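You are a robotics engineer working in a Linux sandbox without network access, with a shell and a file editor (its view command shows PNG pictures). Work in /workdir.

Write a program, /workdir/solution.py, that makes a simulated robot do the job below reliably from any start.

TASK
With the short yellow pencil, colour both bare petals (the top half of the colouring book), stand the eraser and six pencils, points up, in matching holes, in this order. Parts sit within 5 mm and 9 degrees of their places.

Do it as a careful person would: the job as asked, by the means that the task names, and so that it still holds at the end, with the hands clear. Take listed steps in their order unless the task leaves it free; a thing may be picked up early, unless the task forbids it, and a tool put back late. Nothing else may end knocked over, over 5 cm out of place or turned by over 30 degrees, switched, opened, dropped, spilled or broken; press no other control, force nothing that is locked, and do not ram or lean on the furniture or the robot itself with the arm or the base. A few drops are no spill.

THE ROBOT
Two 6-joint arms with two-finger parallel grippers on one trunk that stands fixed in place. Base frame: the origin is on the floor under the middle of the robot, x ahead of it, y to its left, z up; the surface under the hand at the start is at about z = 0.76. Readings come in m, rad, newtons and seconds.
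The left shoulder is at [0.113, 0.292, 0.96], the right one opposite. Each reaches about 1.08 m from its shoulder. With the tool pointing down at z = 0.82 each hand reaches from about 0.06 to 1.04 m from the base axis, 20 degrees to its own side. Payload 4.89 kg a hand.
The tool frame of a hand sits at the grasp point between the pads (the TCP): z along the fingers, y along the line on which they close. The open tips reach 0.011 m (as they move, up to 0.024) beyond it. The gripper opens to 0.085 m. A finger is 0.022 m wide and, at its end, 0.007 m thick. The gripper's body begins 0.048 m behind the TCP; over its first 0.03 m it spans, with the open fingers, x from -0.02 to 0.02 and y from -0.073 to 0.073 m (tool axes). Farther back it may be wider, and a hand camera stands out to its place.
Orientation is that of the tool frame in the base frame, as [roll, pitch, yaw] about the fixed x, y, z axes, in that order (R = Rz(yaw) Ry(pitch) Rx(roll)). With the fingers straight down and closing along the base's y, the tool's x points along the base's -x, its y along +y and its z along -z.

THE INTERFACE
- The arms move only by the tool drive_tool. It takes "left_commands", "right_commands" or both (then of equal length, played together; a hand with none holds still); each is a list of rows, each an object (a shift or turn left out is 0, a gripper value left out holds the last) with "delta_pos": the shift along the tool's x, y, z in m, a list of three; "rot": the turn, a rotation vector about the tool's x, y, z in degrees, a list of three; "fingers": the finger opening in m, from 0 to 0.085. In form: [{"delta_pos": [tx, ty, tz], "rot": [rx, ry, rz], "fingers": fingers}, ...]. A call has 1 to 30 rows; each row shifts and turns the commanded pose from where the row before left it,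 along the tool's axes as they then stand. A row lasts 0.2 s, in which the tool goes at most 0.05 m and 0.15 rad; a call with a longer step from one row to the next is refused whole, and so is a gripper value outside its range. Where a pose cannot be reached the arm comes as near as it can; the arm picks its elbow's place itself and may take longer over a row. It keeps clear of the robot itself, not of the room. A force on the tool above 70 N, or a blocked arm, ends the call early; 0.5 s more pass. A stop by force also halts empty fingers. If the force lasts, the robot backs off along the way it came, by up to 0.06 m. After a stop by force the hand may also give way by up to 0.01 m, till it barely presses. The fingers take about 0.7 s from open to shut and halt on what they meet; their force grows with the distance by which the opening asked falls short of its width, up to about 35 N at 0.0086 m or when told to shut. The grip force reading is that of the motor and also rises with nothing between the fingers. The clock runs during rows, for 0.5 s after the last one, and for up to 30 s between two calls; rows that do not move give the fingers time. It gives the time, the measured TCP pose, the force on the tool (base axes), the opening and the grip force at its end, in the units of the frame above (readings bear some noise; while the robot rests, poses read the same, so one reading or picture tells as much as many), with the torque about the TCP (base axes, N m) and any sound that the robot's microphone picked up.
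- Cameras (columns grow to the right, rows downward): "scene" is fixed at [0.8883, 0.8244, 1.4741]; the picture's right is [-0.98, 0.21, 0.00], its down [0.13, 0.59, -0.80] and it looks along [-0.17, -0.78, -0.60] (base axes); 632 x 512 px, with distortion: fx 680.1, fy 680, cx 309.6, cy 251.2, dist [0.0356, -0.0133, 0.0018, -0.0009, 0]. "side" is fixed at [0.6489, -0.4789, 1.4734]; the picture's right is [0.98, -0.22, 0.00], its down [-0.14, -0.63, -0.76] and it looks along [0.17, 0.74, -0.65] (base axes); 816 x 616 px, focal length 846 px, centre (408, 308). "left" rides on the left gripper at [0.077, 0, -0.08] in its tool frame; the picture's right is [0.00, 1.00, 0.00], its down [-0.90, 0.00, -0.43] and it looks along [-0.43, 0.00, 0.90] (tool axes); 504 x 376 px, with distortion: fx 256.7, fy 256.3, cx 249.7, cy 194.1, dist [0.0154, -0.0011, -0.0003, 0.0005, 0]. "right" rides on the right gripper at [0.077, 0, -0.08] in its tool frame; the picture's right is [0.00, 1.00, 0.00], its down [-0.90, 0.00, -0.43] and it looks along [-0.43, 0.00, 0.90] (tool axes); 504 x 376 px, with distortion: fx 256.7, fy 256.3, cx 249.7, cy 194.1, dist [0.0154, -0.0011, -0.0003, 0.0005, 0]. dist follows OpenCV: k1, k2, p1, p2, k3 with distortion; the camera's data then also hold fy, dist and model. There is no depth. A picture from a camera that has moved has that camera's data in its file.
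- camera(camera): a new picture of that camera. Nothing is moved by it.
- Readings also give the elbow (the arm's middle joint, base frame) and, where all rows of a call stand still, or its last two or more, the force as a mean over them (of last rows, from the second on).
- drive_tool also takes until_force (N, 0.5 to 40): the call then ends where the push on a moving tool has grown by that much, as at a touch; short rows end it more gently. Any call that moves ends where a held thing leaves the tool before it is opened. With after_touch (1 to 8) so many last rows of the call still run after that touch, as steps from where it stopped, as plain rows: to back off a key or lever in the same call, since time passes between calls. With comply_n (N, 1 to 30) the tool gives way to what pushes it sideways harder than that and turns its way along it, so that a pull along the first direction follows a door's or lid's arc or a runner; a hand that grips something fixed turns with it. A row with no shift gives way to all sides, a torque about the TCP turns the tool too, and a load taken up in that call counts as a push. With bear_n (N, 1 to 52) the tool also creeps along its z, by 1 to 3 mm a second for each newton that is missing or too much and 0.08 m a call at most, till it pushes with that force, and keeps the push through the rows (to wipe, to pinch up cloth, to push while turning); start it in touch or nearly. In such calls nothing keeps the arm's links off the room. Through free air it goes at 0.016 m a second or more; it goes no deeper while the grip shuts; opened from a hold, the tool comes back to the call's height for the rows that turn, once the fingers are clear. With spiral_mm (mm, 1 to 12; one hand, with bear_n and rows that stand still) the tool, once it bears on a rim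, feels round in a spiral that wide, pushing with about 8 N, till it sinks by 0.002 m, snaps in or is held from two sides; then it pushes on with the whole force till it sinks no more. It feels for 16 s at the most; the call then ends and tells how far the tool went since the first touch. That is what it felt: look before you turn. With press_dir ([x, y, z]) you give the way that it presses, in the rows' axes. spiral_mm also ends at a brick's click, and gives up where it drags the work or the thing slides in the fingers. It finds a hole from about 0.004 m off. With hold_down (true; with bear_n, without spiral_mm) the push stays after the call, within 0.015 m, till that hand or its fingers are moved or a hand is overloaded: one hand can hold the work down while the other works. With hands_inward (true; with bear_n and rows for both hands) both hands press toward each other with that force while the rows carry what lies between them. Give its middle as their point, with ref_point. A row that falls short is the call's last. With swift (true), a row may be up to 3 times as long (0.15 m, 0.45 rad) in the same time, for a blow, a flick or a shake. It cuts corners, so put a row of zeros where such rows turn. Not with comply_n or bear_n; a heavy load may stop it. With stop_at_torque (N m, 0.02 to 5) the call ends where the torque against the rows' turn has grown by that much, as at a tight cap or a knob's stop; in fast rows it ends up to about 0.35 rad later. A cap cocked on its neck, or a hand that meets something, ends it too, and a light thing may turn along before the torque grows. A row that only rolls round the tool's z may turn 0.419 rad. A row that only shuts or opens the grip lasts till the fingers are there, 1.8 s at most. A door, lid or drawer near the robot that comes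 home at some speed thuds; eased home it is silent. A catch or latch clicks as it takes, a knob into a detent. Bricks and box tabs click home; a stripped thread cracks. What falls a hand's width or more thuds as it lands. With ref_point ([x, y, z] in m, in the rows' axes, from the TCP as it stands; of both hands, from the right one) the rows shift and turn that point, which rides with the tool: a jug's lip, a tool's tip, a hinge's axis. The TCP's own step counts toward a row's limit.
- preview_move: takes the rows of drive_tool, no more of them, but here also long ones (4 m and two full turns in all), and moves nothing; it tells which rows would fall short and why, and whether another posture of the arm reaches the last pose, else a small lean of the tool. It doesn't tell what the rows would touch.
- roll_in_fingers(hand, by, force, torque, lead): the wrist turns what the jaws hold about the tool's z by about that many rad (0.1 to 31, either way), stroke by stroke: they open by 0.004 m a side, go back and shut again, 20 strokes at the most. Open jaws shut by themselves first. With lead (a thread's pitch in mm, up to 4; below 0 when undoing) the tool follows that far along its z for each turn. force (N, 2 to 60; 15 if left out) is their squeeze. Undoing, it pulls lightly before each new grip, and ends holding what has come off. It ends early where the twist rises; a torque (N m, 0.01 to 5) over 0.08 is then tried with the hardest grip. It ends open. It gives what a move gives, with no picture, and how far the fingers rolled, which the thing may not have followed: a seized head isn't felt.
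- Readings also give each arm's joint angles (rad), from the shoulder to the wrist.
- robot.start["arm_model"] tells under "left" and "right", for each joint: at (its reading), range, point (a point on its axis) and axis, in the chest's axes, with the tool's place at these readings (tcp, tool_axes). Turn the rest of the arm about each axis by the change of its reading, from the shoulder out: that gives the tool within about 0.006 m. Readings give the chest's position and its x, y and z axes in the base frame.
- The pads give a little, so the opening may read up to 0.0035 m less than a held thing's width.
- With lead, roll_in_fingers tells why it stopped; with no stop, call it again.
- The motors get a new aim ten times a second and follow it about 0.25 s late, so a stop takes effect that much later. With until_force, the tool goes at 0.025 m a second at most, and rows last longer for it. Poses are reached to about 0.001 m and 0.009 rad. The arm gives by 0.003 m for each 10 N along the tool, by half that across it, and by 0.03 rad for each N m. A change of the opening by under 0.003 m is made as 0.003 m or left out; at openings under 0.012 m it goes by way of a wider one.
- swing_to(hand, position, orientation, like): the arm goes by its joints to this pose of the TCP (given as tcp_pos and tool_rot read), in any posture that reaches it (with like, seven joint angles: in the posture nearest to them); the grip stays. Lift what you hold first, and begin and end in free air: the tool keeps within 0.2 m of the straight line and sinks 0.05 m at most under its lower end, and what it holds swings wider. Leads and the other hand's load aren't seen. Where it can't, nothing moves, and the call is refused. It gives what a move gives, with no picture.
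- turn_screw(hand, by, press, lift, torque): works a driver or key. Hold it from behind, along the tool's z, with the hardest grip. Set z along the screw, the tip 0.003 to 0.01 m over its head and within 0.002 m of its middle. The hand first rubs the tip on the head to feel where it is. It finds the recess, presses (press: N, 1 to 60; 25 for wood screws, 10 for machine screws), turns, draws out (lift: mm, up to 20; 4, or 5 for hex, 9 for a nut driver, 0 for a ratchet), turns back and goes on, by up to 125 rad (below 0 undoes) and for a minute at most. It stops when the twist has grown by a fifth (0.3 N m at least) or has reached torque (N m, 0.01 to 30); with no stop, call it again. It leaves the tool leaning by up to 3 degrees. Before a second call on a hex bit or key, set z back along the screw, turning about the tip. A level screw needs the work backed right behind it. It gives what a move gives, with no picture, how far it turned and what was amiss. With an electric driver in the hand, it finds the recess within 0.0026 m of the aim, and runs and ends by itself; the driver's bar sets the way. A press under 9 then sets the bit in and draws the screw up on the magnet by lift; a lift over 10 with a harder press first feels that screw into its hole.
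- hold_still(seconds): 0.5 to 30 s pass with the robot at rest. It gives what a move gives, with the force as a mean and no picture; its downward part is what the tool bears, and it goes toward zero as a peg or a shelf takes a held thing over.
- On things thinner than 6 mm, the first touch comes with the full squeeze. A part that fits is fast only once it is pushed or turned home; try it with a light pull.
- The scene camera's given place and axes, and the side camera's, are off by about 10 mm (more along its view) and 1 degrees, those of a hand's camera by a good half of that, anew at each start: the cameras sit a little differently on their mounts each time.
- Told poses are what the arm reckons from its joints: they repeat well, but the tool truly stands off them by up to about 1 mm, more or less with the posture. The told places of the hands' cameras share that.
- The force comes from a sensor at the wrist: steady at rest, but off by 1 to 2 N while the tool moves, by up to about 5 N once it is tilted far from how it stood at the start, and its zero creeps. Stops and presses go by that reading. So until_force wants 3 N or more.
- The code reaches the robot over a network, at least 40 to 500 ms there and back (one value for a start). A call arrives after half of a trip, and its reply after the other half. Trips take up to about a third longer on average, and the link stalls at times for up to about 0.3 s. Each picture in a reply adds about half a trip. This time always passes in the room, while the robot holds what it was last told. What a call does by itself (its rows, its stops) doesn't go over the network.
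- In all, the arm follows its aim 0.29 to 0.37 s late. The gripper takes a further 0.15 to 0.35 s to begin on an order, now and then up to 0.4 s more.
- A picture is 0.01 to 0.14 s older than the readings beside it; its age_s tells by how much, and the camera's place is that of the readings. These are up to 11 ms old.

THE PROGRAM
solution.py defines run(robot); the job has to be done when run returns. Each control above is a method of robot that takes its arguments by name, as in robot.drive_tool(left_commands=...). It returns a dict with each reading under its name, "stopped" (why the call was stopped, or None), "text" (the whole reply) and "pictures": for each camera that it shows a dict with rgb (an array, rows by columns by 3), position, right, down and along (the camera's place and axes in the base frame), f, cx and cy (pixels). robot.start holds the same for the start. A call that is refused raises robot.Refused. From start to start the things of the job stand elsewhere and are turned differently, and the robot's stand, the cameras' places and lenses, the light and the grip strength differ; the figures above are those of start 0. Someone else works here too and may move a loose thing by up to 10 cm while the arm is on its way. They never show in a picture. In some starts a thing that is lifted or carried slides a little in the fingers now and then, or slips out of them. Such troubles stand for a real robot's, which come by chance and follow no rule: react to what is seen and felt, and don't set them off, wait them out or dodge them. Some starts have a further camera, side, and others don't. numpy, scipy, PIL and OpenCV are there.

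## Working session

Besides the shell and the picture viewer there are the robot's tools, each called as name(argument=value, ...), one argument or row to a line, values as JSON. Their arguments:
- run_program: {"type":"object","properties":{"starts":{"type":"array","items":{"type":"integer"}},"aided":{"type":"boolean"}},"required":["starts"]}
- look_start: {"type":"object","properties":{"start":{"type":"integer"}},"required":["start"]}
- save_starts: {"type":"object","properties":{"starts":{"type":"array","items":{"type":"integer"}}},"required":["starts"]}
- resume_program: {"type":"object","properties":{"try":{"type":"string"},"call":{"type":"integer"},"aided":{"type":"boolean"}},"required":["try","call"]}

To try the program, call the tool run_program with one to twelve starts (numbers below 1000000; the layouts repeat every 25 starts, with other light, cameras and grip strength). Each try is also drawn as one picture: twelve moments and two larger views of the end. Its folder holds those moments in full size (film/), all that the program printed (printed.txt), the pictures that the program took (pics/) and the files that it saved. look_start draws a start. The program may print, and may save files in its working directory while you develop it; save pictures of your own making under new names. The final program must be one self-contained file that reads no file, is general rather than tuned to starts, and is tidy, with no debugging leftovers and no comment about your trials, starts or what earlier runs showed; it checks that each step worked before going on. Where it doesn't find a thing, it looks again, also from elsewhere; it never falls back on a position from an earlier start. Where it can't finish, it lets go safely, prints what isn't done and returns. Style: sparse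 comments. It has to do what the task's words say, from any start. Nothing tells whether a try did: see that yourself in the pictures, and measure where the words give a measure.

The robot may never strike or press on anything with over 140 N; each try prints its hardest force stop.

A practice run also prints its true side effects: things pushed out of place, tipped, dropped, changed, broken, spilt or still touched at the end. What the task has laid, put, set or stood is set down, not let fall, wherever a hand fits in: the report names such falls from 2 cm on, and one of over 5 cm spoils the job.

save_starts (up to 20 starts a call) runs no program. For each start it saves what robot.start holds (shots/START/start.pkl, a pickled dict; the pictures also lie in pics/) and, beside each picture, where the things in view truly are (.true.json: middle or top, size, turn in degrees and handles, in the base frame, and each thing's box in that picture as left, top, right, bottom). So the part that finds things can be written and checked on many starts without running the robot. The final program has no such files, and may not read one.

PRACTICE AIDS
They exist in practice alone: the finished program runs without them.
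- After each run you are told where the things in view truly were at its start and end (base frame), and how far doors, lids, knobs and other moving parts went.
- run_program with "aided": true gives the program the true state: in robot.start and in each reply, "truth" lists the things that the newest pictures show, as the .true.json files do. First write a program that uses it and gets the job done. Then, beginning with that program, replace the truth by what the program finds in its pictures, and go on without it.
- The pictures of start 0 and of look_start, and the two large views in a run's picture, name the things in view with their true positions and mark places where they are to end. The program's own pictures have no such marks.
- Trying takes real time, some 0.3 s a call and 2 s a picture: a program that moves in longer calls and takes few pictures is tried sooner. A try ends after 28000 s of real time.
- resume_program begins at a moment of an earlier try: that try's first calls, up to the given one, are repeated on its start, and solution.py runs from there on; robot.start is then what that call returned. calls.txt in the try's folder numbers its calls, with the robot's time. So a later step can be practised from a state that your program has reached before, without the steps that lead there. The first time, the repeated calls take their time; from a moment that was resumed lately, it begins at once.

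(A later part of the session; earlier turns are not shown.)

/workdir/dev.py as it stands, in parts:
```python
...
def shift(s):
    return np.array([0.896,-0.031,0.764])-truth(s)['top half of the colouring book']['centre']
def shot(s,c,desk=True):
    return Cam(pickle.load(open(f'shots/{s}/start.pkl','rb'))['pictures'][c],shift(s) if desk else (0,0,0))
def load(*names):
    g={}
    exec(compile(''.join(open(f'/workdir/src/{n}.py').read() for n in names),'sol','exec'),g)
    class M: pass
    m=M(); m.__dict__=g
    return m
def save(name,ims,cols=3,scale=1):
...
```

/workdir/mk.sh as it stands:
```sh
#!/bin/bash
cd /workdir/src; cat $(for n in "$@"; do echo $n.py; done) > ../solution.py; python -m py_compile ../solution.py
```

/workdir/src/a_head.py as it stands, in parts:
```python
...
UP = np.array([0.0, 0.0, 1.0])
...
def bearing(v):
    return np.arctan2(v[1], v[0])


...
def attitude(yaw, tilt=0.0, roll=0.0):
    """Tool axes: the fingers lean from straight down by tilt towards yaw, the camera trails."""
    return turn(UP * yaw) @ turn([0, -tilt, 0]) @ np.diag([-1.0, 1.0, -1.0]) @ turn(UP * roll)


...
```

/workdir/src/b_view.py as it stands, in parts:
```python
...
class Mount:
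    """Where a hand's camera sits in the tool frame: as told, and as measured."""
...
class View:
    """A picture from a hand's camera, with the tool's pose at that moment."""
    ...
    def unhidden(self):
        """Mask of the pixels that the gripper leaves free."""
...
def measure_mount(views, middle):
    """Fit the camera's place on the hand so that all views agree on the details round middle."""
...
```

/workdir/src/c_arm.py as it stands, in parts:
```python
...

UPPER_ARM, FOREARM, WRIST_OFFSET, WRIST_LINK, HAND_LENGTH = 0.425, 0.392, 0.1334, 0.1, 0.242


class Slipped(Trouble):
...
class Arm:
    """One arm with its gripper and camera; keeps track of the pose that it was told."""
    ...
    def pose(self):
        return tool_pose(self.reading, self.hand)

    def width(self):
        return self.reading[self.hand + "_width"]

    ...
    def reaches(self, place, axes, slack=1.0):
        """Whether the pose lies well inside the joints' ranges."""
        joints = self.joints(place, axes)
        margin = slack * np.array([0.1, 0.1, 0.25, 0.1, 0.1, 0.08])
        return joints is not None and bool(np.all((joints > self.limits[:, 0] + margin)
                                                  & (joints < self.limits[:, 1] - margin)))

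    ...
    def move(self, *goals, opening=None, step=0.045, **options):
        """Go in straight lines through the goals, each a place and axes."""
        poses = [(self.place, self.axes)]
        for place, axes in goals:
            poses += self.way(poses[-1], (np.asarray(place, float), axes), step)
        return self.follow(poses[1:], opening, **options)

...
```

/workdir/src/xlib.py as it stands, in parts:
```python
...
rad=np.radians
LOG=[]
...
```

```bash
cd /workdir; cut -c1-150 runs/013_start0/printed.txt | head -100
```

```text
   truth white eraser [0.926, 0.187, 0.766] yaw -119.0 tilt 0 [0.76, 0.772]
t11 down [0.9257 0.1871 0.7829] e [-0.3  0.1  0. ] [-0. -1. -0.] F [-0.3, -0.2, 0.4] w 0.04 stopped in row 10 (left hand): the force on the tool chang
t13 shut [0.9256 0.1871 0.7844] e [-0.4  0.1  0. ] [-0. -1. -0.] F [-0.6, -0.6, 1.5] w 0.0208 
   truth white eraser [0.6, 0.399, 0.766] yaw 45.0 tilt 0 [0.76, 0.772]
t37 down [0.6184 0.4177 0.784 ] e [-0.2  0.1  0. ] [-1.  1. -1.] F [-0.2, -0.5, 0.9] w 0.04 stopped in row 9 (left hand): the force on the tool change
[0.     0.     0.0001]
t40 shut [0.6183 0.418  0.7851] e [-0.3  0.4  0.1] [ 0. -0. -2.] F [-0.1, -0.3, 1.0] w 0.0208 
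   truth white eraser [0.6, 0.399, 0.815] yaw 44.0 tilt 0 [0.809, 0.821]
butt [0.0269 0.     0.0542]
t48 stood [0.5858 0.3866 0.8175] e [-0.1  0.2  0. ] [-2.  0. -5.] F [0.5, 1.0, -0.4] w 0.0208 stopped in row 7 (left hand): the force on the tool chan
  at [599.5 400.1 760.1]
   truth white eraser [0.599, 0.4, 0.791] yaw -37.0 tilt 90 [0.76, 0.822]
   truth white eraser [0.599, 0.4, 0.791] yaw 44.0 tilt 90 [0.76, 0.822]
   truth white eraser [0.6, 0.401, 0.852] yaw 45.0 tilt 89 [0.821, 0.883]
   truth white eraser [1.011, 0.123, 0.848] yaw 67.0 tilt 90 [0.817, 0.88]
  at [1010.7  123.9  770.4]
   truth white eraser [1.01, 0.123, 0.801] yaw 70.0 tilt 90 [0.77, 0.832]
   truth white eraser [1.01, 0.123, 0.801] yaw -112.0 tilt 90 [0.77, 0.832]
   truth worn orange [0.733, 0.116, 0.763] yaw 4.0 tilt 0 [0.76, 0.767]
t87 down [0.7327 0.116  0.7849] e [-0.3  0.   0. ] [-1.  3. -5.] F [0.3, -0.5, 0.3] w 0.0192 stopped in row 10 (left hand): the force on the tool chan
t88 shut [0.7327 0.116  0.785 ] e [-0.3  0.   0.1] [-1.  3. -5.] F [-0.1, -0.5, -0.1] w 0.008 
   truth worn orange [0.6, 0.4, 0.763] yaw 0.0 tilt 0 [0.76, 0.767]
t104 down [0.6216 0.4001 0.7852] e [0.2 0.1 0. ] [ 1. -0.  0.] F [-0.6, -1.9, 0.5] w 0.0205 stopped in row 8 (left hand): the force on the tool change
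[0.     0.     0.0002]
t106 shut [0.6216 0.4001 0.7853] e [0.2 0.1 0.1] [ 1. -0.  0.] F [-0.1, -1.4, 0.7] w 0.008 
   truth worn orange [0.6, 0.4, 0.813] yaw 0.0 tilt 0 [0.81, 0.816]
butt [0.0266 0.     0.0577]
t114 stood [0.5783 0.4002 0.8195] e [0.3 0.2 0. ] [-2.  1. -2.] F [0.5, 1.3, -0.9] w 0.008 stopped in row 9 (left hand): the force on the tool changed
  at [600.2 400.  759.9]
   truth worn orange [0.6, 0.4, 0.798] yaw -75.0 tilt 90 [0.76, 0.836]
   truth worn orange [0.599, 0.401, 0.798] yaw 98.0 tilt 90 [0.76, 0.836]
   truth worn orange [0.599, 0.4, 0.798] yaw -80.0 tilt 90 [0.76, 0.836]
t121 regrip [0.585  0.4093 0.8214] e [-0.4  0.7 -0. ] [-1.  1.  3.] F [0.2, 1.2, -0.5] w 0.0067 
   truth worn orange [0.6, 0.4, 0.848] yaw 16.0 tilt 90 [0.81, 0.886]
   truth worn orange [1.01, 0.146, 0.857] yaw -1.0 tilt 90 [0.819, 0.895]
  at [1011.7  145.3  770.3] [0.6 1.7 0.3]
t137  [0.997  0.1558 0.8318] e [-0.1 -0.6  0. ] [-4. -2.  1.] F [0.6, 1.7, 0.3] w 0.0067 stopped in row 27 (left hand): the force on the tool changed
   truth worn orange [1.011, 0.146, 0.808] yaw -54.0 tilt 90 [0.77, 0.846]
t140 open [0.997  0.1558 0.8318] e [-0.1 -0.6  0. ] [-4. -2.  1.] F [0.3, 1.8, 0.0] w 0.0122 
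   truth worn orange [1.011, 0.146, 0.808] yaw -65.0 tilt 90 [0.77, 0.846]
   truth short grey [0.665, 0.207, 0.763] yaw -112.0 tilt 0 [0.76, 0.767]
t152 down [0.6649 0.2065 0.7845] e [-0.1 -0.5  0. ] [-3.  2. -1.] F [0.5, 0.1, 0.8] w 0.0198 stopped in row 9 (left hand): the force on the tool chang
t153 shut [0.6649 0.2065 0.7844] e [-0.1 -0.5 -0.1] [-3.  2. -1.] F [0.6, 0.0, 0.3] w 0.0 
   truth short grey [0.745, 0.223, 0.763] yaw -112.0 tilt 0 [0.76, 0.767]
t179 down [0.7352 0.1975 0.7854] e [ 0.5 -0.1  0. ] [-5.  1. -1.] F [0.2, -0.2, 0.2] w 0.0198 stopped in row 10 (left hand): the force on the tool cha
[0.     0.     0.0004]
t181 shut [0.7351 0.1975 0.7855] e [ 0.4 -0.1  0.1] [-5.  1. -1.] F [0.3, -0.2, -0.4] w 0.008 
   truth short grey [0.745, 0.223, 0.813] yaw -111.0 tilt 0 [0.81, 0.817]
butt [0.0348 0.     0.0662]
t190 stood [0.5772 0.3999 0.8324] e [-0.6 -0.1  0. ] [-1. -1.  0.] F [0.4, 1.4, 0.0] w 0.008 stopped in row 7 (left hand): the force on the tool chang
  at [599.4 399.8 761.1]
   truth short grey [0.598, 0.399, 0.804] yaw 56.0 tilt 90 [0.76, 0.848]
   truth short grey [0.598, 0.399, 0.804] yaw 60.0 tilt 90 [0.76, 0.848]
   truth short grey [0.598, 0.399, 0.804] yaw -121.0 tilt 90 [0.76, 0.848]
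t197 regrip [0.5841 0.408  0.8349] e [-0.5 -0.4  0.3] [-1.  0.  5.] F [0.6, 1.5, -0.8] w 0.0067 
   truth short grey [0.599, 0.4, 0.854] yaw 58.0 tilt 90 [0.81, 0.898]
   truth short grey [1.013, 0.169, 0.862] yaw 112.0 tilt 90 [0.818, 0.906]
  at [1013.4  168.5  800.2] [0.5 1.4 0.7]
t218 spiral [0.9986 0.1746 0.8444] e [0. 0. 0.] [0. 0. 0.] F [0.4, 1.8, 0.3] w 0.0067 stopped in row 2 (left hand): it sank and bears again, or is
['the left tool went since the first touch: [-0.0001, -0.0043, -0.0295]', 'stopped in row 2 (left hand): it sank and bears again, or is held from two 
  at [1013.7  164.3  770.8]
  at [1013.7  164.3  770.8]
t219  [0.9985 0.1746 0.8444] e [-0.1  0.   0. ] [ 1. -2.  2.] F [0.6, 1.6, 0.2] w 0.0067 stopped in row 4 (left hand): the force on the tool changed 
   truth short grey [1.012, 0.165, 0.814] yaw -63.0 tilt 89 [0.77, 0.858]
t222 open [0.9985 0.1746 0.8445] e [-0.1  0.   0.1] [ 1. -1.  2.] F [-0.1, 1.7, -0.3] w 0.0122 
   truth short grey [1.012, 0.166, 0.814] yaw -63.0 tilt 90 [0.77, 0.858]
   truth short blue [0.835, 0.212, 0.763] yaw -6.0 tilt 0 [0.76, 0.767]
t232 down [0.8353 0.2114 0.7845] e [ 0.3 -0.6  0. ] [-2. -2.  0.] F [0.3, -0.2, 1.1] w 0.0198 stopped in row 10 (left hand): the force on the tool cha
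t234 shut [0.8353 0.2114 0.7846] e [ 0.3 -0.6  0.1] [-2. -2.  0.] F [0.4, 0.0, 0.5] w 0.008 
   truth short blue [0.6, 0.399, 0.763] yaw 0.0 tilt 0 [0.76, 0.767]
t250 down [0.6273 0.3982 0.7851] e [-0.1 -0.5  0. ] [ 0. -3. -1.] F [-0.1, -2.0, 0.8] w 0.0205 stopped in row 8 (left hand): the force on the tool cha
[ 0.     -0.0003  0.0001]
t252 shut [0.6273 0.3981 0.7853] e [-0.1 -0.6  0.2] [ 0. -3. -1.] F [-0.1, -1.9, 1.0] w 0.008 
   truth short blue [0.6, 0.398, 0.814] yaw -1.0 tilt 0 [0.81, 0.817]
butt [0.0349 0.     0.066 ]
t260 stood [0.5777 0.3992 0.8317] e [-0.3 -0.6  0. ] [-3.  1.  4.] F [0.5, 1.2, 0.3] w 0.008 stopped in row 8 (left hand): the force on the tool chang
  at [599.6 399.1 760.4]
   truth short blue [0.599, 0.399, 0.804] yaw -49.0 tilt 90 [0.76, 0.848]
   truth short blue [0.599, 0.4, 0.804] yaw 152.0 tilt 90 [0.76, 0.848]
   truth short blue [0.599, 0.4, 0.804] yaw 100.0 tilt 90 [0.76, 0.848]
t266 regrip [0.5847 0.4074 0.8337] e [-0.1 -0.3 -0.2] [-4. -4.  1.] F [0.3, 1.0, -0.4] w 0.0067 
   truth short blue [0.599, 0.399, 0.854] yaw -151.0 tilt 90 [0.81, 0.899]
   truth short blue [1.009, 0.187, 0.862] yaw -139.0 tilt 90 [0.818, 0.906]
  at [1009.9  187.6  799.7] [0.4 1.4 0.9]
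t290 spiral [0.9973 0.1944 0.8432] e [0. 0. 0.] [0. 0. 0.] F [0.4, 1.0, 1.1] w 0.0067 stopped in row 2 (left hand): it sank and bears again, or is
['the left tool went since the first touch: [0.0019, -0.0028, -0.0297]', 'stopped in row 2 (left hand): it sank and bears again, or is held from two s
  at [1012.8  185.2  770.1]
  at [1012.7  185.3  770.1]
t292  [0.9972 0.1945 0.8432] e [-0.1  0.1  0. ] [0. 0. 0.] F [1.0, 0.8, 0.8] w 0.0067 stopped in row 4 (left hand): the force on the tool changed 
   truth short blue [1.011, 0.185, 0.814] yaw -113.0 tilt 90 [0.77, 0.858]
t294 open [0.9972 0.1945 0.8433] e [-0.1  0.1  0.1] [0. 0. 0.] F [0.8, 0.9, -0.1] w 0.0122 
   truth short blue [1.011, 0.186, 0.814] yaw -149.0 tilt 90 [0.77, 0.858]
   truth short green [0.906, 0.133, 0.763] yaw -179.0 tilt 0 [0.76, 0.767]
t305 down [0.9059 0.1329 0.7845] e [-0.1 -0.1  0. ] [ 2.  0. -3.] F [0.5, -0.3, 1.3] w 0.0198 stopped in row 10 (left hand): the force on the tool cha
t307 shut [0.9059 0.1329 0.7847] e [-0.1 -0.1  0.2] [ 2.  0. -3.] F [0.3, -0.1, 0.4] w 0.008 
   truth short green [0.6, 0.4, 0.763] yaw 0.0 tilt 0 [0.76, 0.767]
t331 down [0.6274 0.4006 0.7851] e [-0.   0.6  0. ] [1. 5. 0.] F [-0.2, -2.1, 1.3] w 0.0205 stopped in row 9 (left hand): the force on the tool change
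[0.     0.     0.0001]
t332 shut [0.6274 0.4006 0.7852] e [-0.   0.6  0.1] [1. 5. 0.] F [0.0, -2.2, 1.1] w 0.008 
   truth short green [0.6, 0.4, 0.813] yaw 0.0 tilt 0 [0.81, 0.817]
```

```bash
cd /workdir; cp src/e10.py src/keep_e10.py; python -c "
from dev import *
for s in range(0,25,2):
    st=pickle.load(open(f'shots/{s}/start.pkl','rb'))
    print(s,-shift(s)[:2],st['left_tcp_pos'],st['right_tcp_pos'],st['left_tool_rot'],list(st['pictures']))
ims=[]
for s in (1,7,13,22):
    ims+=[shot(s,'left').rgb,shot(s,'right').rgb]
save('a',ims,4,0.95)
"; sed -n 1,30p src/e4.py
```

```text
0 [-0. -0.] [0.6072, 0.5003, 1.0621] [0.5389, -0.1539, 1.0467] [3.142, 0.0, 3.142] ['scene', 'right', 'left', 'side']
2 [-0. -0.] [0.5936, 0.3823, 1.0459] [0.549, -0.1132, 1.109] [-3.142, 0.0, -3.142] ['scene', 'right', 'left', 'side']
4 [-0. -0.] [0.4794, 0.3502, 1.0801] [0.5371, -0.161, 1.0583] [-3.141, 0.0, 3.141] ['scene', 'right', 'left', 'side']
6 [-0.1 -0.2] [0.5307, 0.1808, 1.092] [0.6918, -0.3028, 1.039] [-3.141, 0.0, 3.141] ['scene', 'right', 'left', 'side']
8 [-0.05 -0.2 ] [0.5476, 0.12, 1.1082] [0.5566, -0.2699, 1.0419] [-3.142, 0.0, 3.14] ['scene', 'right', 'left', 'side']
10 [-0.05 -0.15] [0.5903, 0.2366, 1.026] [0.541, -0.2491, 1.0308] [-3.14, 0.0, -3.141] ['scene', 'right', 'left', 'side']
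12 [-0.1  -0.05] [0.4915, 0.2694, 1.1064] [0.5423, -0.142, 1.1032] [3.141, 0.0, 3.142] ['scene', 'right', 'left', 'side']
14 [-0.05 -0.05] [0.5826, 0.3646, 1.0544] [0.5719, -0.1656, 1.0636] [3.14, 0.0, 3.14] ['scene', 'right', 'left', 'side']
16 [-0.1  -0.05] [0.641, 0.3985, 1.0538] [0.615, -0.1347, 1.0879] [3.142, 0.0, 3.142] ['scene', 'right', 'left', 'side']
18 [-0.1  -0.05] [0.6447, 0.4275, 1.1047] [0.5502, -0.1065, 1.1049] [3.141, 0.0, -3.142] ['scene', 'right', 'left', 'side']
20 [-0.1  -0.15] [0.5951, 0.2361, 1.0546] [0.6609, -0.3241, 1.0592] [-3.141, 0.0, -3.142] ['scene', 'right', 'left', 'side']
22 [-0.15 -0.  ] [0.4839, 0.4182, 1.0932] [0.5579, -0.0536, 1.0673] [-3.142, 0.0, 3.142] ['scene', 'right', 'left', 'side']
24 [-0.1 -0.1] [0.6031, 0.3493, 1.1023] [0.5961, -0.1859, 1.0673] [-3.141, 0.0, 3.141] ['scene', 'right', 'left', 'side']
def run(robot):
    x=X(robot)
    def look(h,target,dist,yaw,tilt,roll):
        R=ori(yaw,tilt,roll)
        ax=R@np.array([-0.43,0,0.9]); C=np.array(target)-ax*dist
        x.go(h,C-R@np.array([0.077,0,-0.08]),R,wait=1); x.pic(h)
    T=[0.95,0.1,0.77]
    x.go('left',[0.7,0.2,1.0],ori(0,0))
    for a in [(0.3,0,15,0),(0.26,0,25,0),(0.28,-30,25,50),(0.28,-10,35,100),(0.28,-10,35,150),(0.28,-10,35,50),(0.28,0,25,-50),(0.28,-10,35,-100),(0.28,0,25,0),(0.3,30,25,0),(0.3,-45,25,0)]:
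        look('left',T,*a)
    T=[1.01,0.19,0.80]
    for a in [(0.2,0,15,0),(0.15,0,15,0),(0.17,0,35,0),(0.17,-30,25,0),(0.17,30,25,0),(0.16,0,35,80),(0.15,0,35,160),(0.15,0,25,160),(0.17,0,35,80),(0.2,0,25,0)]:
        look('left',T,*a)
    x.go('left',[0.65,0.42,1.0],ori(0,0))
    T=[0.92,-0.06,0.764]
    for a in [(0.3,0,10,0),(0.2,0,10,0),(0.25,30,25,-50),(0.25,20,30,-100),(0.22,20,30,-150),(0.15,20,30,-150),(0.25,20,30,-50),(0.25,20,25,50),(0.25,20,30,100),(0.25,20,25,0),(0.15,20,15,0),(0.25,-20,25,0),(0.25,60,25,0)]:
        look('right',T,*a)
    x.save()
```

View /workdir/v/a.png

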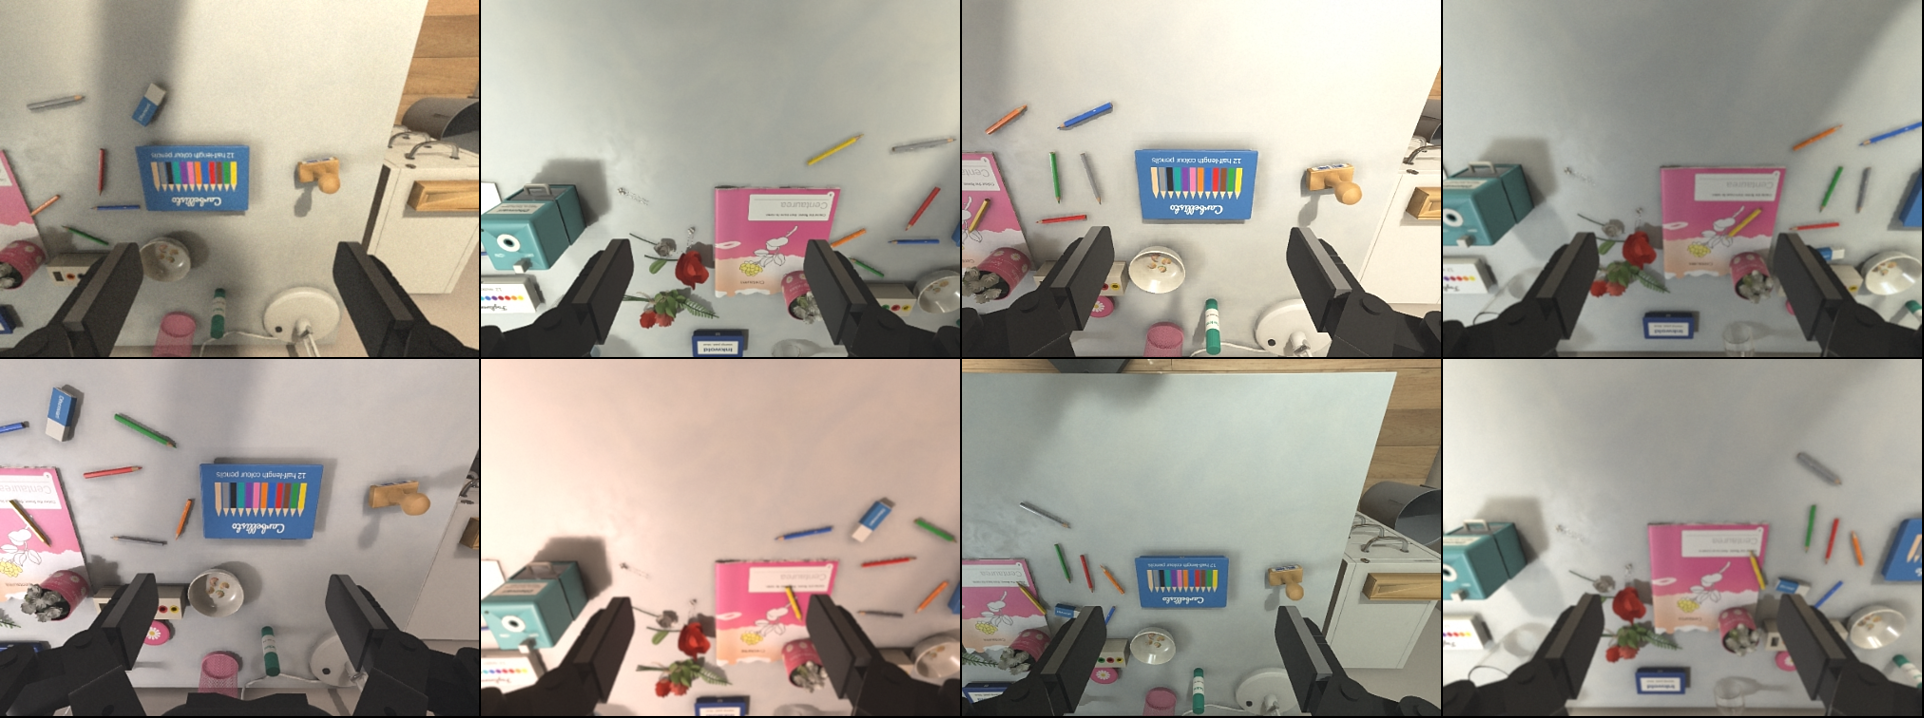

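```bash
cd /workdir; python - <<'EOF'
s=open('src/c_arm.py').read()
s+='''
    def outward(self, point):
        return bearing(np.asarray(point) - self.base)

    def look_at(self, target, distance, yaw=0.0, tilt=0.0, roll=0.0, floor=0.0):
        """Take a picture of a point, leaning further out where the reach needs it."""
        eye, camera = self.mount.pose()
        for extra in np.arange(0, 0.7, 0.07):
            axes = attitude(yaw, tilt + extra, roll)
            place = target - axes @ (eye + camera[:, 2] * distance)
            place[2] = max(place[2], floor)
            if self.reaches(place, axes):
                self.move((place, axes), opening=WIDE)
                return self.look()
        return None
'''
s=s.replace("0.1334, 0.1, 0.242\n","0.1334, 0.1, 0.242\nWIDE = 0.085\n")
open('src/c_arm.py','w').write(s)
EOF
cat > src/e11.py <<'EOF'
def run(robot):
    L,R=Arm(robot,'left'),Arm(robot,'right')
    try: body(robot,L,R)
    finally: pickle.dump((robot.start,LOG),open('log.pkl','wb'))
TAG=['']
def look(self):
    q=self.robot.camera(camera=self.hand); LOG.append((self.hand,TAG[0],dict(q),self.width()))
    return View(q['pictures'][self.hand],self.mount,self.width())
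Arm.look=look
def body(robot,L,R):
    T={t['name']:t for t in robot.start['truth']}
    B=np.array(T['top half of the colouring book']['centre'])+[-0.03,0,0]
    def cal(a):
        TAG[0]='cal'; o=a.outward(B); vs=[]
        for d,y,t,r in ((0.26,0,0,0),(0.26,25,20,-50),(0.26,0,25,-105),(0.25,0,30,0),(0.26,-25,20,50),(0.26,0,25,105)):
            vs.append(a.look_at(B,d,o+rad(y)*a.side*-1,rad(t),rad(r)*a.side*-1,0.89))
        vs=[v for v in vs if v]
        try: e,p=measure_mount(vs,B); print(a.hand,len(vs),'miss %.2f'%e,len(p),np.median(p[:,2]).round(4),a.mount.error)
        except Trouble as e: print(e)
    L.move(([0.45,0.5,1.0],attitude(0)))
    cal(R); TAG[0]='petal'
    P=B+[0.07,-0.02,0]
    R.look_at(P,0.16,rad(5),rad(12),0,0.86)
    R.move((R.place+[-0.1,0,0.08],R.axes),([0.45,-0.45,1.0],attitude(0)))
    cal(L); TAG[0]='scan'
    for dx,dy in ((-0.1,0.08),(-0.08,0.18),(-0.1,0.28),(-0.08,0.38),(0.03,0.33),(0.05,0.24),(0.03,0.15)):
        L.look_at(B+[dx,dy,0],0.3,rad(-10),0,0,0.89)
    TAG[0]='holder'; H=B+[0.146,0.214,0.035]
    for d,y,t in ((0.17,10,8),(0.16,-30,10),(0.16,-5,30)):
        L.look_at(H,d,rad(y),rad(t),0,0.87)
    L.move((L.place+[-0.1,0,0.05],attitude(0)))
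    for n,t in T.items():
        if not (n.endswith('pencil') or 'eraser' in n): continue
        c=np.array(t['centre']); c[2]=0.87; y=rad(t['yaw']); TAG[0]='hover '+n
        for A in (attitude(y+np.pi*(abs(y)>np.pi/2)),attitude(y+np.pi*(abs(y)<=np.pi/2))):
            c[2]=0.85 if abs(c[0]-B[0]-0.12)>0.08 else 0.875
            if L.reaches(c,A): L.move((c+UP*0.03,A),(c,A),opening=0.05); L.look(); L.shift(UP*0.03); break
EOF
./mk.sh a_head b_view c_arm xlib e11
```

```text
(no output)
```

run_program(
  starts=[1,2,7,8,10,13],
  aided=true,
)

```text
start 1: the program ran to its end; ended at 82 s after 67 calls; force stops 0; side effects: none; picture: runs/014_start1/film.png
truly, at the start (base frame, m): short yellow pencil middle [0.612, -0.134, 0.763], turned 122.0 degrees; top half of the colouring book middle [0.796, -0.231, 0.764], turned to -0.0 degrees (shut 0.0, open 178.0); white eraser middle [0.609, 0.13, 0.766], turned 142.0 degrees; short red pencil middle [0.718, 0.032, 0.763], turned -16.0 degrees; short green pencil middle [0.844, -0.029, 0.763], turned -120.0 degrees; short blue pencil middle [0.784, 0.04, 0.763], turned -89.0 degrees; short grey pencil middle [0.604, -0.003, 0.763], turned 100.0 degrees; worn orange pencil middle [0.78, -0.083, 0.765], turned -58.0 degrees; pencil tin lid middle [0.723, 0.19, 0.778], turned to -0.0 degrees (shut 0.0, open 112.0); rubber stamp middle [0.71, 0.39, 0.798], turned -82.0 degrees; blue pencil tin middle [0.725, 0.19, 0.768], turned -90.0 degrees; pearl hair pin middle [0.693, -0.452, 0.763], turned -20.0 degrees; pearl hair pin middle [0.782, -0.361, 0.763], turned -90.0 degrees; sharpener switch middle [0.742, -0.572, 0.87], slid to 0.0 (shut 0.0, open 0.016); white fabric blossom middle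 [0.792, -0.431, 0.769], turned -90.0 degrees; red fabric rose middle [0.832, -0.389, 0.783], turned -90.0 degrees
truly, at the end (base frame, m): short yellow pencil middle [0.612, -0.134, 0.763], turned 122.0 degrees; top half of the colouring book middle [0.796, -0.231, 0.764], turned to -0.0 degrees (shut 0.0, open 178.0); white eraser middle [0.609, 0.13, 0.766], turned 142.0 degrees; short red pencil middle [0.718, 0.032, 0.763], turned -16.0 degrees; short green pencil middle [0.844, -0.029, 0.763], turned -120.0 degrees; short blue pencil middle [0.784, 0.04, 0.763], turned -89.0 degrees; short grey pencil middle [0.604, -0.003, 0.763], turned 100.0 degrees; worn orange pencil middle [0.78, -0.083, 0.765], turned -58.0 degrees; white rose arrangement middle [0.877, -0.151, 0.807], turned -90.0 degrees; pink daisy tin middle [0.886, -0.151, 0.792], turned -90.0 degrees; colouring book middle [0.794, -0.214, 0.761], turned -90.0 degrees; pencil stand middle [0.912, -0.017, 0.779], turned -90.0 degrees; pencil shaving middle [0.876, 0.115, 0.767], turned 120.0 degrees; pencil shaving middle [0.895, 0.106, 0.767], turned -90.0 degrees; white dish middle [0.89, 0.12, 0.774], turned -90.0 degrees; pink tin lid middle [1.0, -0.015, 0.764], turned -90.0 degrees
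truly, parts that move: top half of the colouring book turns from 0 (shut) to 178 (open) degrees: -0 at the start, -0 to -0 on the way, -0 at the end; pencil tin lid turns from 0 (shut) to 112 (open) degrees: -0 at the start, -0 to -0 on the way, -0 at the end; sharpener switch slides from 0 (shut) to 16 (open) mm: 0 at the start, 0 to 0 on the way, 0 at the end; ink pad lid turns from 0 (shut) to 112 (open) degrees: -0 at the start, -0 to -0 on the way, -0 at the end; shavings drawer slides from 0 (shut) to 42 (open) mm: 0 at the start, 0 to 0 on the way, 0 at the end
right 6 miss 0.08 57 0.7641 [ 0.003  -0.0008 -0.0003 -0.0025  0.0052 -0.0055]
left 6 miss 0.12 61 0.764 [ 0.001  -0.0004  0.0024 -0.0037 -0.0006  0.0013]

start 2: the program ran to its end; ended at 89 s after 67 calls; force stops 0; side effects: none; picture: runs/014_start2/film.png
truly, at the start (base frame, m): short yellow pencil middle [0.88, 0.009, 0.768], turned 85.0 degrees; top half of the colouring book middle [0.896, -0.031, 0.764], turned to -0.0 degrees (shut 0.0, open 178.0); white eraser middle [0.705, 0.156, 0.766], turned -61.0 degrees; short red pencil middle [0.694, 0.285, 0.763], turned 93.0 degrees; short green pencil middle [0.901, 0.154, 0.763], turned -163.0 degrees; short blue pencil middle [0.819, 0.209, 0.763], turned 11.0 degrees; short grey pencil middle [0.71, 0.004, 0.763], turned 86.0 degrees; worn orange pencil middle [0.843, 0.105, 0.763], turned 17.0 degrees; pencil tin lid middle [0.823, 0.39, 0.778], turned to -0.0 degrees (shut 0.0, open 112.0); blue pencil tin middle [0.825, 0.39, 0.768], turned -90.0 degrees; rubber stamp middle [0.81, 0.59, 0.798], turned -82.0 degrees; pearl hair pin middle [0.793, -0.252, 0.763], turned -20.0 degrees
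truly, at the end (base frame, m): short yellow pencil middle [0.88, 0.009, 0.768], turned 85.0 degrees; top half of the colouring book middle [0.896, -0.031, 0.764], turned to -0.0 degrees (shut 0.0, open 178.0); white eraser middle [0.705, 0.156, 0.766], turned -61.0 degrees; short red pencil middle [0.694, 0.285, 0.763], turned 93.0 degrees; short green pencil middle [0.901, 0.154, 0.763], turned -163.0 degrees; short blue pencil middle [0.819, 0.209, 0.763], turned 11.0 degrees; short grey pencil middle [0.71, 0.004, 0.763], turned 86.0 degrees; worn orange pencil middle [0.843, 0.105, 0.763], turned 17.0 degrees; white rose arrangement middle [0.977, 0.049, 0.807], turned -90.0 degrees; colouring book middle [0.894, -0.013, 0.761], turned -90.0 degrees; pink daisy tin middle [0.987, 0.049, 0.792], turned -90.0 degrees; pencil stand middle [1.012, 0.183, 0.779], turned -90.0 degrees; pencil shaving middle [0.976, 0.316, 0.767], turned 120.0 degrees; pencil shaving middle [0.995, 0.306, 0.767], turned -90.0 degrees; white dish middle [0.99, 0.32, 0.774], turned -90.0 degrees; pearl hair pin middle [0.882, -0.16, 0.763], turned -90.0 degrees
truly, parts that move: top half of the colouring book turns from 0 (shut) to 178 (open) degrees: -0 at the start, -0 to -0 on the way, -0 at the end; pencil tin lid turns from 0 (shut) to 112 (open) degrees: -0 at the start, -0 to -0 on the way, -0 at the end; sharpener switch slides from 0 (shut) to 16 (open) mm: 0 at the start, 0 to 0 on the way, 0 at the end; ink pad lid turns from 0 (shut) to 112 (open) degrees: -0 at the start, -0 to -0 on the way, -0 at the end; shavings drawer slides from 0 (shut) to 42 (open) mm: 0 at the start, 0 to 0 on the way, 0 at the end
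right 6 miss 0.16 55 0.7638 [ 0.0033  0.0006  0.0002  0.0009  0.0052 -0.0085]
left 6 miss 0.16 57 0.7638 [-0.0058 -0.0018  0.0103 -0.002   0.0013  0.0063]

start 7: the program ran to its end; ended at 96 s after 70 calls; force stops 0; side effects: none; picture: runs/014_start7/film.png
truly, at the start (base frame, m): short yellow pencil middle [0.738, 0.028, 0.768], turned -40.0 degrees; top half of the colouring book middle [0.746, -0.031, 0.764], turned to -0.0 degrees (shut 0.0, open 178.0); white eraser middle [0.806, 0.197, 0.766], turned 99.0 degrees; short red pencil middle [0.744, 0.16, 0.763], turned -82.0 degrees; short green pencil middle [0.67, 0.17, 0.763], turned -8.0 degrees; short blue pencil middle [0.573, 0.233, 0.763], turned -68.0 degrees; short grey pencil middle [0.671, 0.226, 0.763], turned 8.0 degrees; worn orange pencil middle [0.577, 0.127, 0.763], turned 120.0 degrees; pencil tin lid middle [0.673, 0.39, 0.778], turned to -0.0 degrees (shut 0.0, open 112.0); blue pencil tin middle [0.675, 0.39, 0.768], turned -90.0 degrees; rubber stamp middle [0.66, 0.59, 0.798], turned -82.0 degrees; pearl hair pin middle [0.732, -0.161, 0.763], turned -90.0 degrees; pearl hair pin middle [0.643, -0.252, 0.763], turned -20.0 degrees; colouring book middle [0.744, -0.014, 0.761], turned -90.0 degrees; red fabric rose middle [0.782, -0.189, 0.783], turned -90.0 degrees; pencil shaving middle [0.826, 0.315, 0.767], turned 120.0 degrees
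truly, at the end (base frame, m): short yellow pencil middle [0.738, 0.028, 0.768], turned -40.0 degrees; top half of the colouring book middle [0.746, -0.031, 0.764], turned to -0.0 degrees (shut 0.0, open 178.0); white eraser middle [0.806, 0.197, 0.766], turned 99.0 degrees; short red pencil middle [0.744, 0.16, 0.763], turned -82.0 degrees; short green pencil middle [0.67, 0.17, 0.763], turned -8.0 degrees; short blue pencil middle [0.573, 0.233, 0.763], turned -68.0 degrees; short grey pencil middle [0.671, 0.226, 0.763], turned 8.0 degrees; worn orange pencil middle [0.577, 0.127, 0.763], turned 120.0 degrees; colouring book middle [0.744, -0.014, 0.761], turned -90.0 degrees; white rose arrangement middle [0.827, 0.049, 0.807], turned -90.0 degrees; sharpener switch middle [0.692, -0.372, 0.87], slid to 0.0 (shut 0.0, open 0.016); pink daisy tin middle [0.837, 0.049, 0.792], turned -90.0 degrees; electric pencil sharpener middle [0.665, -0.38, 0.812], turned -90.0 degrees; pencil tin lid middle [0.673, 0.39, 0.778], turned to -0.0 degrees (shut 0.0, open 112.0); shavings drawer middle [0.647, -0.38, 0.784], slid to 0.0 (shut 0.0, open 0.042); blue pencil tin middle [0.675, 0.39, 0.768], turned -90.0 degrees
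truly, parts that move: top half of the colouring book turns from 0 (shut) to 178 (open) degrees: -0 at the start, -0 to -0 on the way, -0 at the end; pencil tin lid turns from 0 (shut) to 112 (open) degrees: -0 at the start, -0 to -0 on the way, -0 at the end; sharpener switch slides from 0 (shut) to 16 (open) mm: 0 at the start, 0 to 0 on the way, 0 at the end; shavings drawer slides from 0 (shut) to 42 (open) mm: 0 at the start, 0 to 0 on the way, 0 at the end
right 6 miss 0.16 55 0.7632 [ 0.0006 -0.0018  0.0011  0.0039 -0.0129  0.0036]
left 6 miss 0.09 53 0.7638 [-0.0016 -0.0006 -0.0023  0.0033 -0.0041 -0.0066]

start 8: the program ran to its end; ended at 111 s after 67 calls; force stops 0; side effects: none; picture: runs/014_start8/film.png
truly, at the start (base frame, m): short yellow pencil middle [0.749, -0.178, 0.768], turned 50.0 degrees; top half of the colouring book middle [0.846, -0.231, 0.764], turned to -0.0 degrees (shut 0.0, open 178.0); white eraser middle [0.823, -0.05, 0.766], turned -152.0 degrees; short red pencil middle [0.685, -0.233, 0.763], turned -55.0 degrees; short green pencil middle [0.69, -0.156, 0.765], turned 25.0 degrees; short blue pencil middle [0.642, 0.021, 0.763], turned 79.0 degrees; short grey pencil middle [0.689, -0.053, 0.763], turned -14.0 degrees; worn orange pencil middle [0.865, 0.02, 0.763], turned 159.0 degrees; pearl hair pin middle [0.743, -0.452, 0.763], turned -20.0 degrees; pearl hair pin middle [0.832, -0.361, 0.763], turned -90.0 degrees; colouring book middle [0.844, -0.214, 0.761], turned -90.0 degrees; pencil tin lid middle [0.773, 0.19, 0.778], turned to -0.0 degrees (shut 0.0, open 112.0); blue pencil tin middle [0.775, 0.19, 0.768], turned -90.0 degrees; sharpener switch middle [0.792, -0.572, 0.87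], slid to 0.0 (shut 0.0, open 0.016); white fabric blossom middle [0.842, -0.431, 0.769], turned -90.0 degrees; red fabric rose middle [0.882, -0.389, 0.783], turned -90.0 degrees
truly, at the end (base frame, m): short yellow pencil middle [0.749, -0.178, 0.768], turned 50.0 degrees; top half of the colouring book middle [0.846, -0.231, 0.764], turned to -0.0 degrees (shut 0.0, open 178.0); white eraser middle [0.823, -0.05, 0.766], turned -152.0 degrees; short red pencil middle [0.685, -0.233, 0.763], turned -55.0 degrees; short green pencil middle [0.69, -0.156, 0.765], turned 25.0 degrees; short blue pencil middle [0.642, 0.021, 0.763], turned 79.0 degrees; short grey pencil middle [0.689, -0.053, 0.763], turned -14.0 degrees; worn orange pencil middle [0.865, 0.02, 0.763], turned 159.0 degrees; pencil stand middle [0.962, -0.017, 0.779], turned -90.0 degrees; pencil shaving middle [0.926, 0.115, 0.767], turned 120.0 degrees; pencil shaving middle [0.945, 0.106, 0.767], turned -90.0 degrees; white dish middle [0.94, 0.12, 0.774], turned -90.0 degrees; pencil shaving middle [0.935, 0.134, 0.767], turned 50.0 degrees; pencil shaving middle [0.954, 0.124, 0.767], turned -20.0 degrees; white rose arrangement middle [0.927, -0.151, 0.807], turned -90.0 degrees; pink daisy tin middle [0.936, -0.151, 0.792], turned -90.0 degrees
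truly, parts that move: top half of the colouring book turns from 0 (shut) to 178 (open) degrees: -0 at the start, -0 to -0 on the way, -0 at the end; pencil tin lid turns from 0 (shut) to 112 (open) degrees: -0 at the start, -0 to -0 on the way, -0 at the end; sharpener switch slides from 0 (shut) to 16 (open) mm: 0 at the start, 0 to 0 on the way, 0 at the end; shavings drawer slides from 0 (shut) to 42 (open) mm: 0 at the start, 0 to 0 on the way, 0 at the end
right 6 miss 0.11 51 0.7651 [-0.0045 -0.0018 -0.0018  0.0015  0.0017  0.0113]
left 6 miss 0.16 51 0.7636 [-0.004  -0.0021  0.008  -0.0056  0.008  -0.0052]

start 10: the program ran to its end; ended at 87 s after 64 calls; force stops 0; side effects: none; picture: runs/014_start10/film.png
truly, at the start (base frame, m): short yellow pencil middle [0.863, 0.083, 0.763], turned -5.0 degrees; top half of the colouring book middle [0.846, -0.181, 0.764], turned to -0.0 degrees (shut 0.0, open 178.0); white eraser middle [0.675, -0.13, 0.766], turned 102.0 degrees; short red pencil middle [0.778, 0.042, 0.763], turned 5.0 degrees; short green pencil middle [0.868, 0.005, 0.763], turned -7.0 degrees; short blue pencil middle [0.685, 0.069, 0.763], turned -117.0 degrees; short grey pencil middle [0.788, 0.11, 0.763], turned 4.0 degrees; worn orange pencil middle [0.88, -0.033, 0.763], turned -170.0 degrees; pencil tin lid middle [0.773, 0.24, 0.778], turned to -0.0 degrees (shut 0.0, open 112.0); blue pencil tin middle [0.775, 0.24, 0.768], turned -90.0 degrees; rubber stamp middle [0.76, 0.44, 0.798], turned -82.0 degrees; pearl hair pin middle [0.743, -0.402, 0.763], turned -20.0 degrees; pearl hair pin middle [0.832, -0.311, 0.763], turned -90.0 degrees; sharpener switch middle [0.792, -0.522, 0.87], slid to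 0.0 (shut 0.0, open 0.016); colouring book middle [0.844, -0.164, 0.761], turned -90.0 degrees; electric pencil sharpener middle [0.765, -0.53, 0.812], turned -90.0 degrees
truly, at the end (base frame, m): short yellow pencil middle [0.863, 0.083, 0.763], turned -5.0 degrees; top half of the colouring book middle [0.846, -0.181, 0.764], turned to -0.0 degrees (shut 0.0, open 178.0); white eraser middle [0.675, -0.13, 0.766], turned 102.0 degrees; short red pencil middle [0.778, 0.042, 0.763], turned 5.0 degrees; short green pencil middle [0.868, 0.005, 0.763], turned -7.0 degrees; short blue pencil middle [0.685, 0.069, 0.763], turned -117.0 degrees; short grey pencil middle [0.788, 0.11, 0.763], turned 4.0 degrees; worn orange pencil middle [0.88, -0.033, 0.763], turned -170.0 degrees; pencil tin lid middle [0.773, 0.24, 0.778], turned to -0.0 degrees (shut 0.0, open 112.0); blue pencil tin middle [0.775, 0.24, 0.768], turned -90.0 degrees; pencil shaving middle [0.926, 0.165, 0.767], turned 120.0 degrees; white dish middle [0.94, 0.17, 0.774], turned -90.0 degrees; pencil shaving middle [0.945, 0.156, 0.767], turned -90.0 degrees; pencil shaving middle [0.935, 0.184, 0.767], turned 50.0 degrees; pencil shaving middle [0.954, 0.174, 0.767], turned -20.0 degrees; pencil stand middle [0.962, 0.033, 0.779], turned -90.0 degrees
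truly, parts that move: top half of the colouring book turns from 0 (shut) to 178 (open) degrees: -0 at the start, -0 to -0 on the way, -0 at the end; pencil tin lid turns from 0 (shut) to 112 (open) degrees: -0 at the start, -0 to -0 on the way, -0 at the end; sharpener switch slides from 0 (shut) to 16 (open) mm: 0 at the start, 0 to 0 on the way, 0 at the end; ink pad lid turns from 0 (shut) to 112 (open) degrees: -0 at the start, -0 to -0 on the way, -0 at the end; shavings drawer slides from 0 (shut) to 42 (open) mm: 0 at the start, 0 to 0 on the way, 0 at the end
right 6 miss 0.13 59 0.7643 [-0.001   0.0004  0.0038  0.0027  0.0108  0.0012]
left 6 miss 0.09 59 0.7642 [-0.0011  0.0006 -0.0038  0.0025  0.0029 -0.0115]

start 13: the program ran to its end; ended at 97 s after 70 calls; force stops 0; side effects: none; picture: runs/014_start13/film.png
truly, at the start (base frame, m): short yellow pencil middle [0.716, -0.175, 0.768], turned 24.0 degrees; top half of the colouring book middle [0.746, -0.231, 0.764], turned to -0.0 degrees (shut 0.0, open 178.0); white eraser middle [0.559, -0.081, 0.766], turned -29.0 degrees; short red pencil middle [0.631, -0.028, 0.763], turned 98.0 degrees; short green pencil middle [0.578, 0.031, 0.763], turned 64.0 degrees; short blue pencil middle [0.579, -0.179, 0.763], turned -79.0 degrees; short grey pencil middle [0.744, -0.013, 0.763], turned -98.0 degrees; worn orange pencil middle [0.708, 0.068, 0.763], turned -23.0 degrees; pencil tin lid middle [0.673, 0.19, 0.778], turned to -0.0 degrees (shut 0.0, open 112.0); blue pencil tin middle [0.675, 0.19, 0.768], turned -90.0 degrees; pearl hair pin middle [0.643, -0.452, 0.763], turned -20.0 degrees; pencil shaving middle [0.826, 0.116, 0.767], turned 120.0 degrees; pencil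 shaving middle [0.835, 0.134, 0.767], turned 50.0 degrees; white dish middle [0.84, 0.12, 0.774], turned -90.0 degrees; pearl hair pin middle [0.732, -0.36, 0.763], turned -90.0 degrees; rubber stamp middle [0.66, 0.39, 0.798], turned -82.0 degrees
truly, at the end (base frame, m): short yellow pencil middle [0.716, -0.175, 0.768], turned 24.0 degrees; top half of the colouring book middle [0.746, -0.231, 0.764], turned to -0.0 degrees (shut 0.0, open 178.0); white eraser middle [0.559, -0.081, 0.766], turned -29.0 degrees; short red pencil middle [0.631, -0.028, 0.763], turned 98.0 degrees; short green pencil middle [0.578, 0.031, 0.763], turned 64.0 degrees; short blue pencil middle [0.579, -0.179, 0.763], turned -79.0 degrees; short grey pencil middle [0.744, -0.013, 0.763], turned -98.0 degrees; worn orange pencil middle [0.708, 0.068, 0.763], turned -23.0 degrees; pencil tin lid middle [0.673, 0.19, 0.778], turned to -0.0 degrees (shut 0.0, open 112.0); pencil shaving middle [0.826, 0.116, 0.767], turned 120.0 degrees; blue pencil tin middle [0.675, 0.19, 0.768], turned -90.0 degrees; white dish middle [0.84, 0.12, 0.774], turned -90.0 degrees; pencil shaving middle [0.845, 0.106, 0.767], turned -90.0 degrees; pencil shaving middle [0.835, 0.134, 0.767], turned 50.0 degrees; pencil shaving middle [0.854, 0.125, 0.767], turned -20.0 degrees; pencil stand middle [0.862, -0.017, 0.779], turned -90.0 degrees
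truly, parts that move: top half of the colouring book turns from 0 (shut) to 178 (open) degrees: -0 at the start, -0 to -0 on the way, -0 at the end; pencil tin lid turns from 0 (shut) to 112 (open) degrees: -0 at the start, -0 to -0 on the way, -0 at the end; sharpener switch slides from 0 (shut) to 16 (open) mm: 0 at the start, 0 to 0 on the way, 0 at the end; ink pad lid turns from 0 (shut) to 112 (open) degrees: -0 at the start, -0 to -0 on the way, -0 at the end; shavings drawer slides from 0 (shut) to 42 (open) mm: 0 at the start, 0 to 0 on the way, 0 at the end
right 6 miss 0.17 51 0.7639 [ 0.0024 -0.001   0.001  -0.0164 -0.007   0.0126]
left 6 miss 0.15 57 0.7644 [-0.0045 -0.0028 -0.011  -0.0001 -0.0069 -0.0076]
```

```bash
cd /workdir; cat >> dev.py <<'EOF'
def survey(m,run):
    """-> truth, list of (hand,tag,view) with calibrated mounts"""
    import os
    st,L=pickle.load(open(f'/workdir/runs/{run}/log.pkl','rb'))
    mo={h:m.Mount(st,h) for h in m.HANDS}
    for l in open(f'/workdir/runs/{run}/printed.txt'):
        if ' miss ' in l: mo[l.split()[0]].error=np.array(l.split('[')[1].split(']')[0].split(),float); mo[l.split()[0]].measured=True
    T={t['name']:t for t in st['truth']}
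    for h,tag,q,w in L:
        for t in q['truth']: T.setdefault(t['name'],t)
    return T,[(h,tag,m.View(q['pictures'][h],mo[h],w)) for h,tag,q,w in L],st
RUNS=sorted(r.split('/')[-1] for r in glob.glob('/workdir/runs/01[45]_*'))
EOF
python -c "
from dev import *
m=load('a_head','b_view')
T,V,st=survey(m,'014_start13')
ims=[]
for h,t,v in V[:27]:
    im=v.rgb.copy(); cv2.drawContours(im,cv2.findContours(v.unhidden(),1,1)[0],-1,(0,255,0),1); ims.append(im)
save('a',[ims[i] for i in (0,2,5,6,7,9,13,15,16,18,20,21,22,23,24,26)],4,0.95)
"
```

```text
(no output)
```

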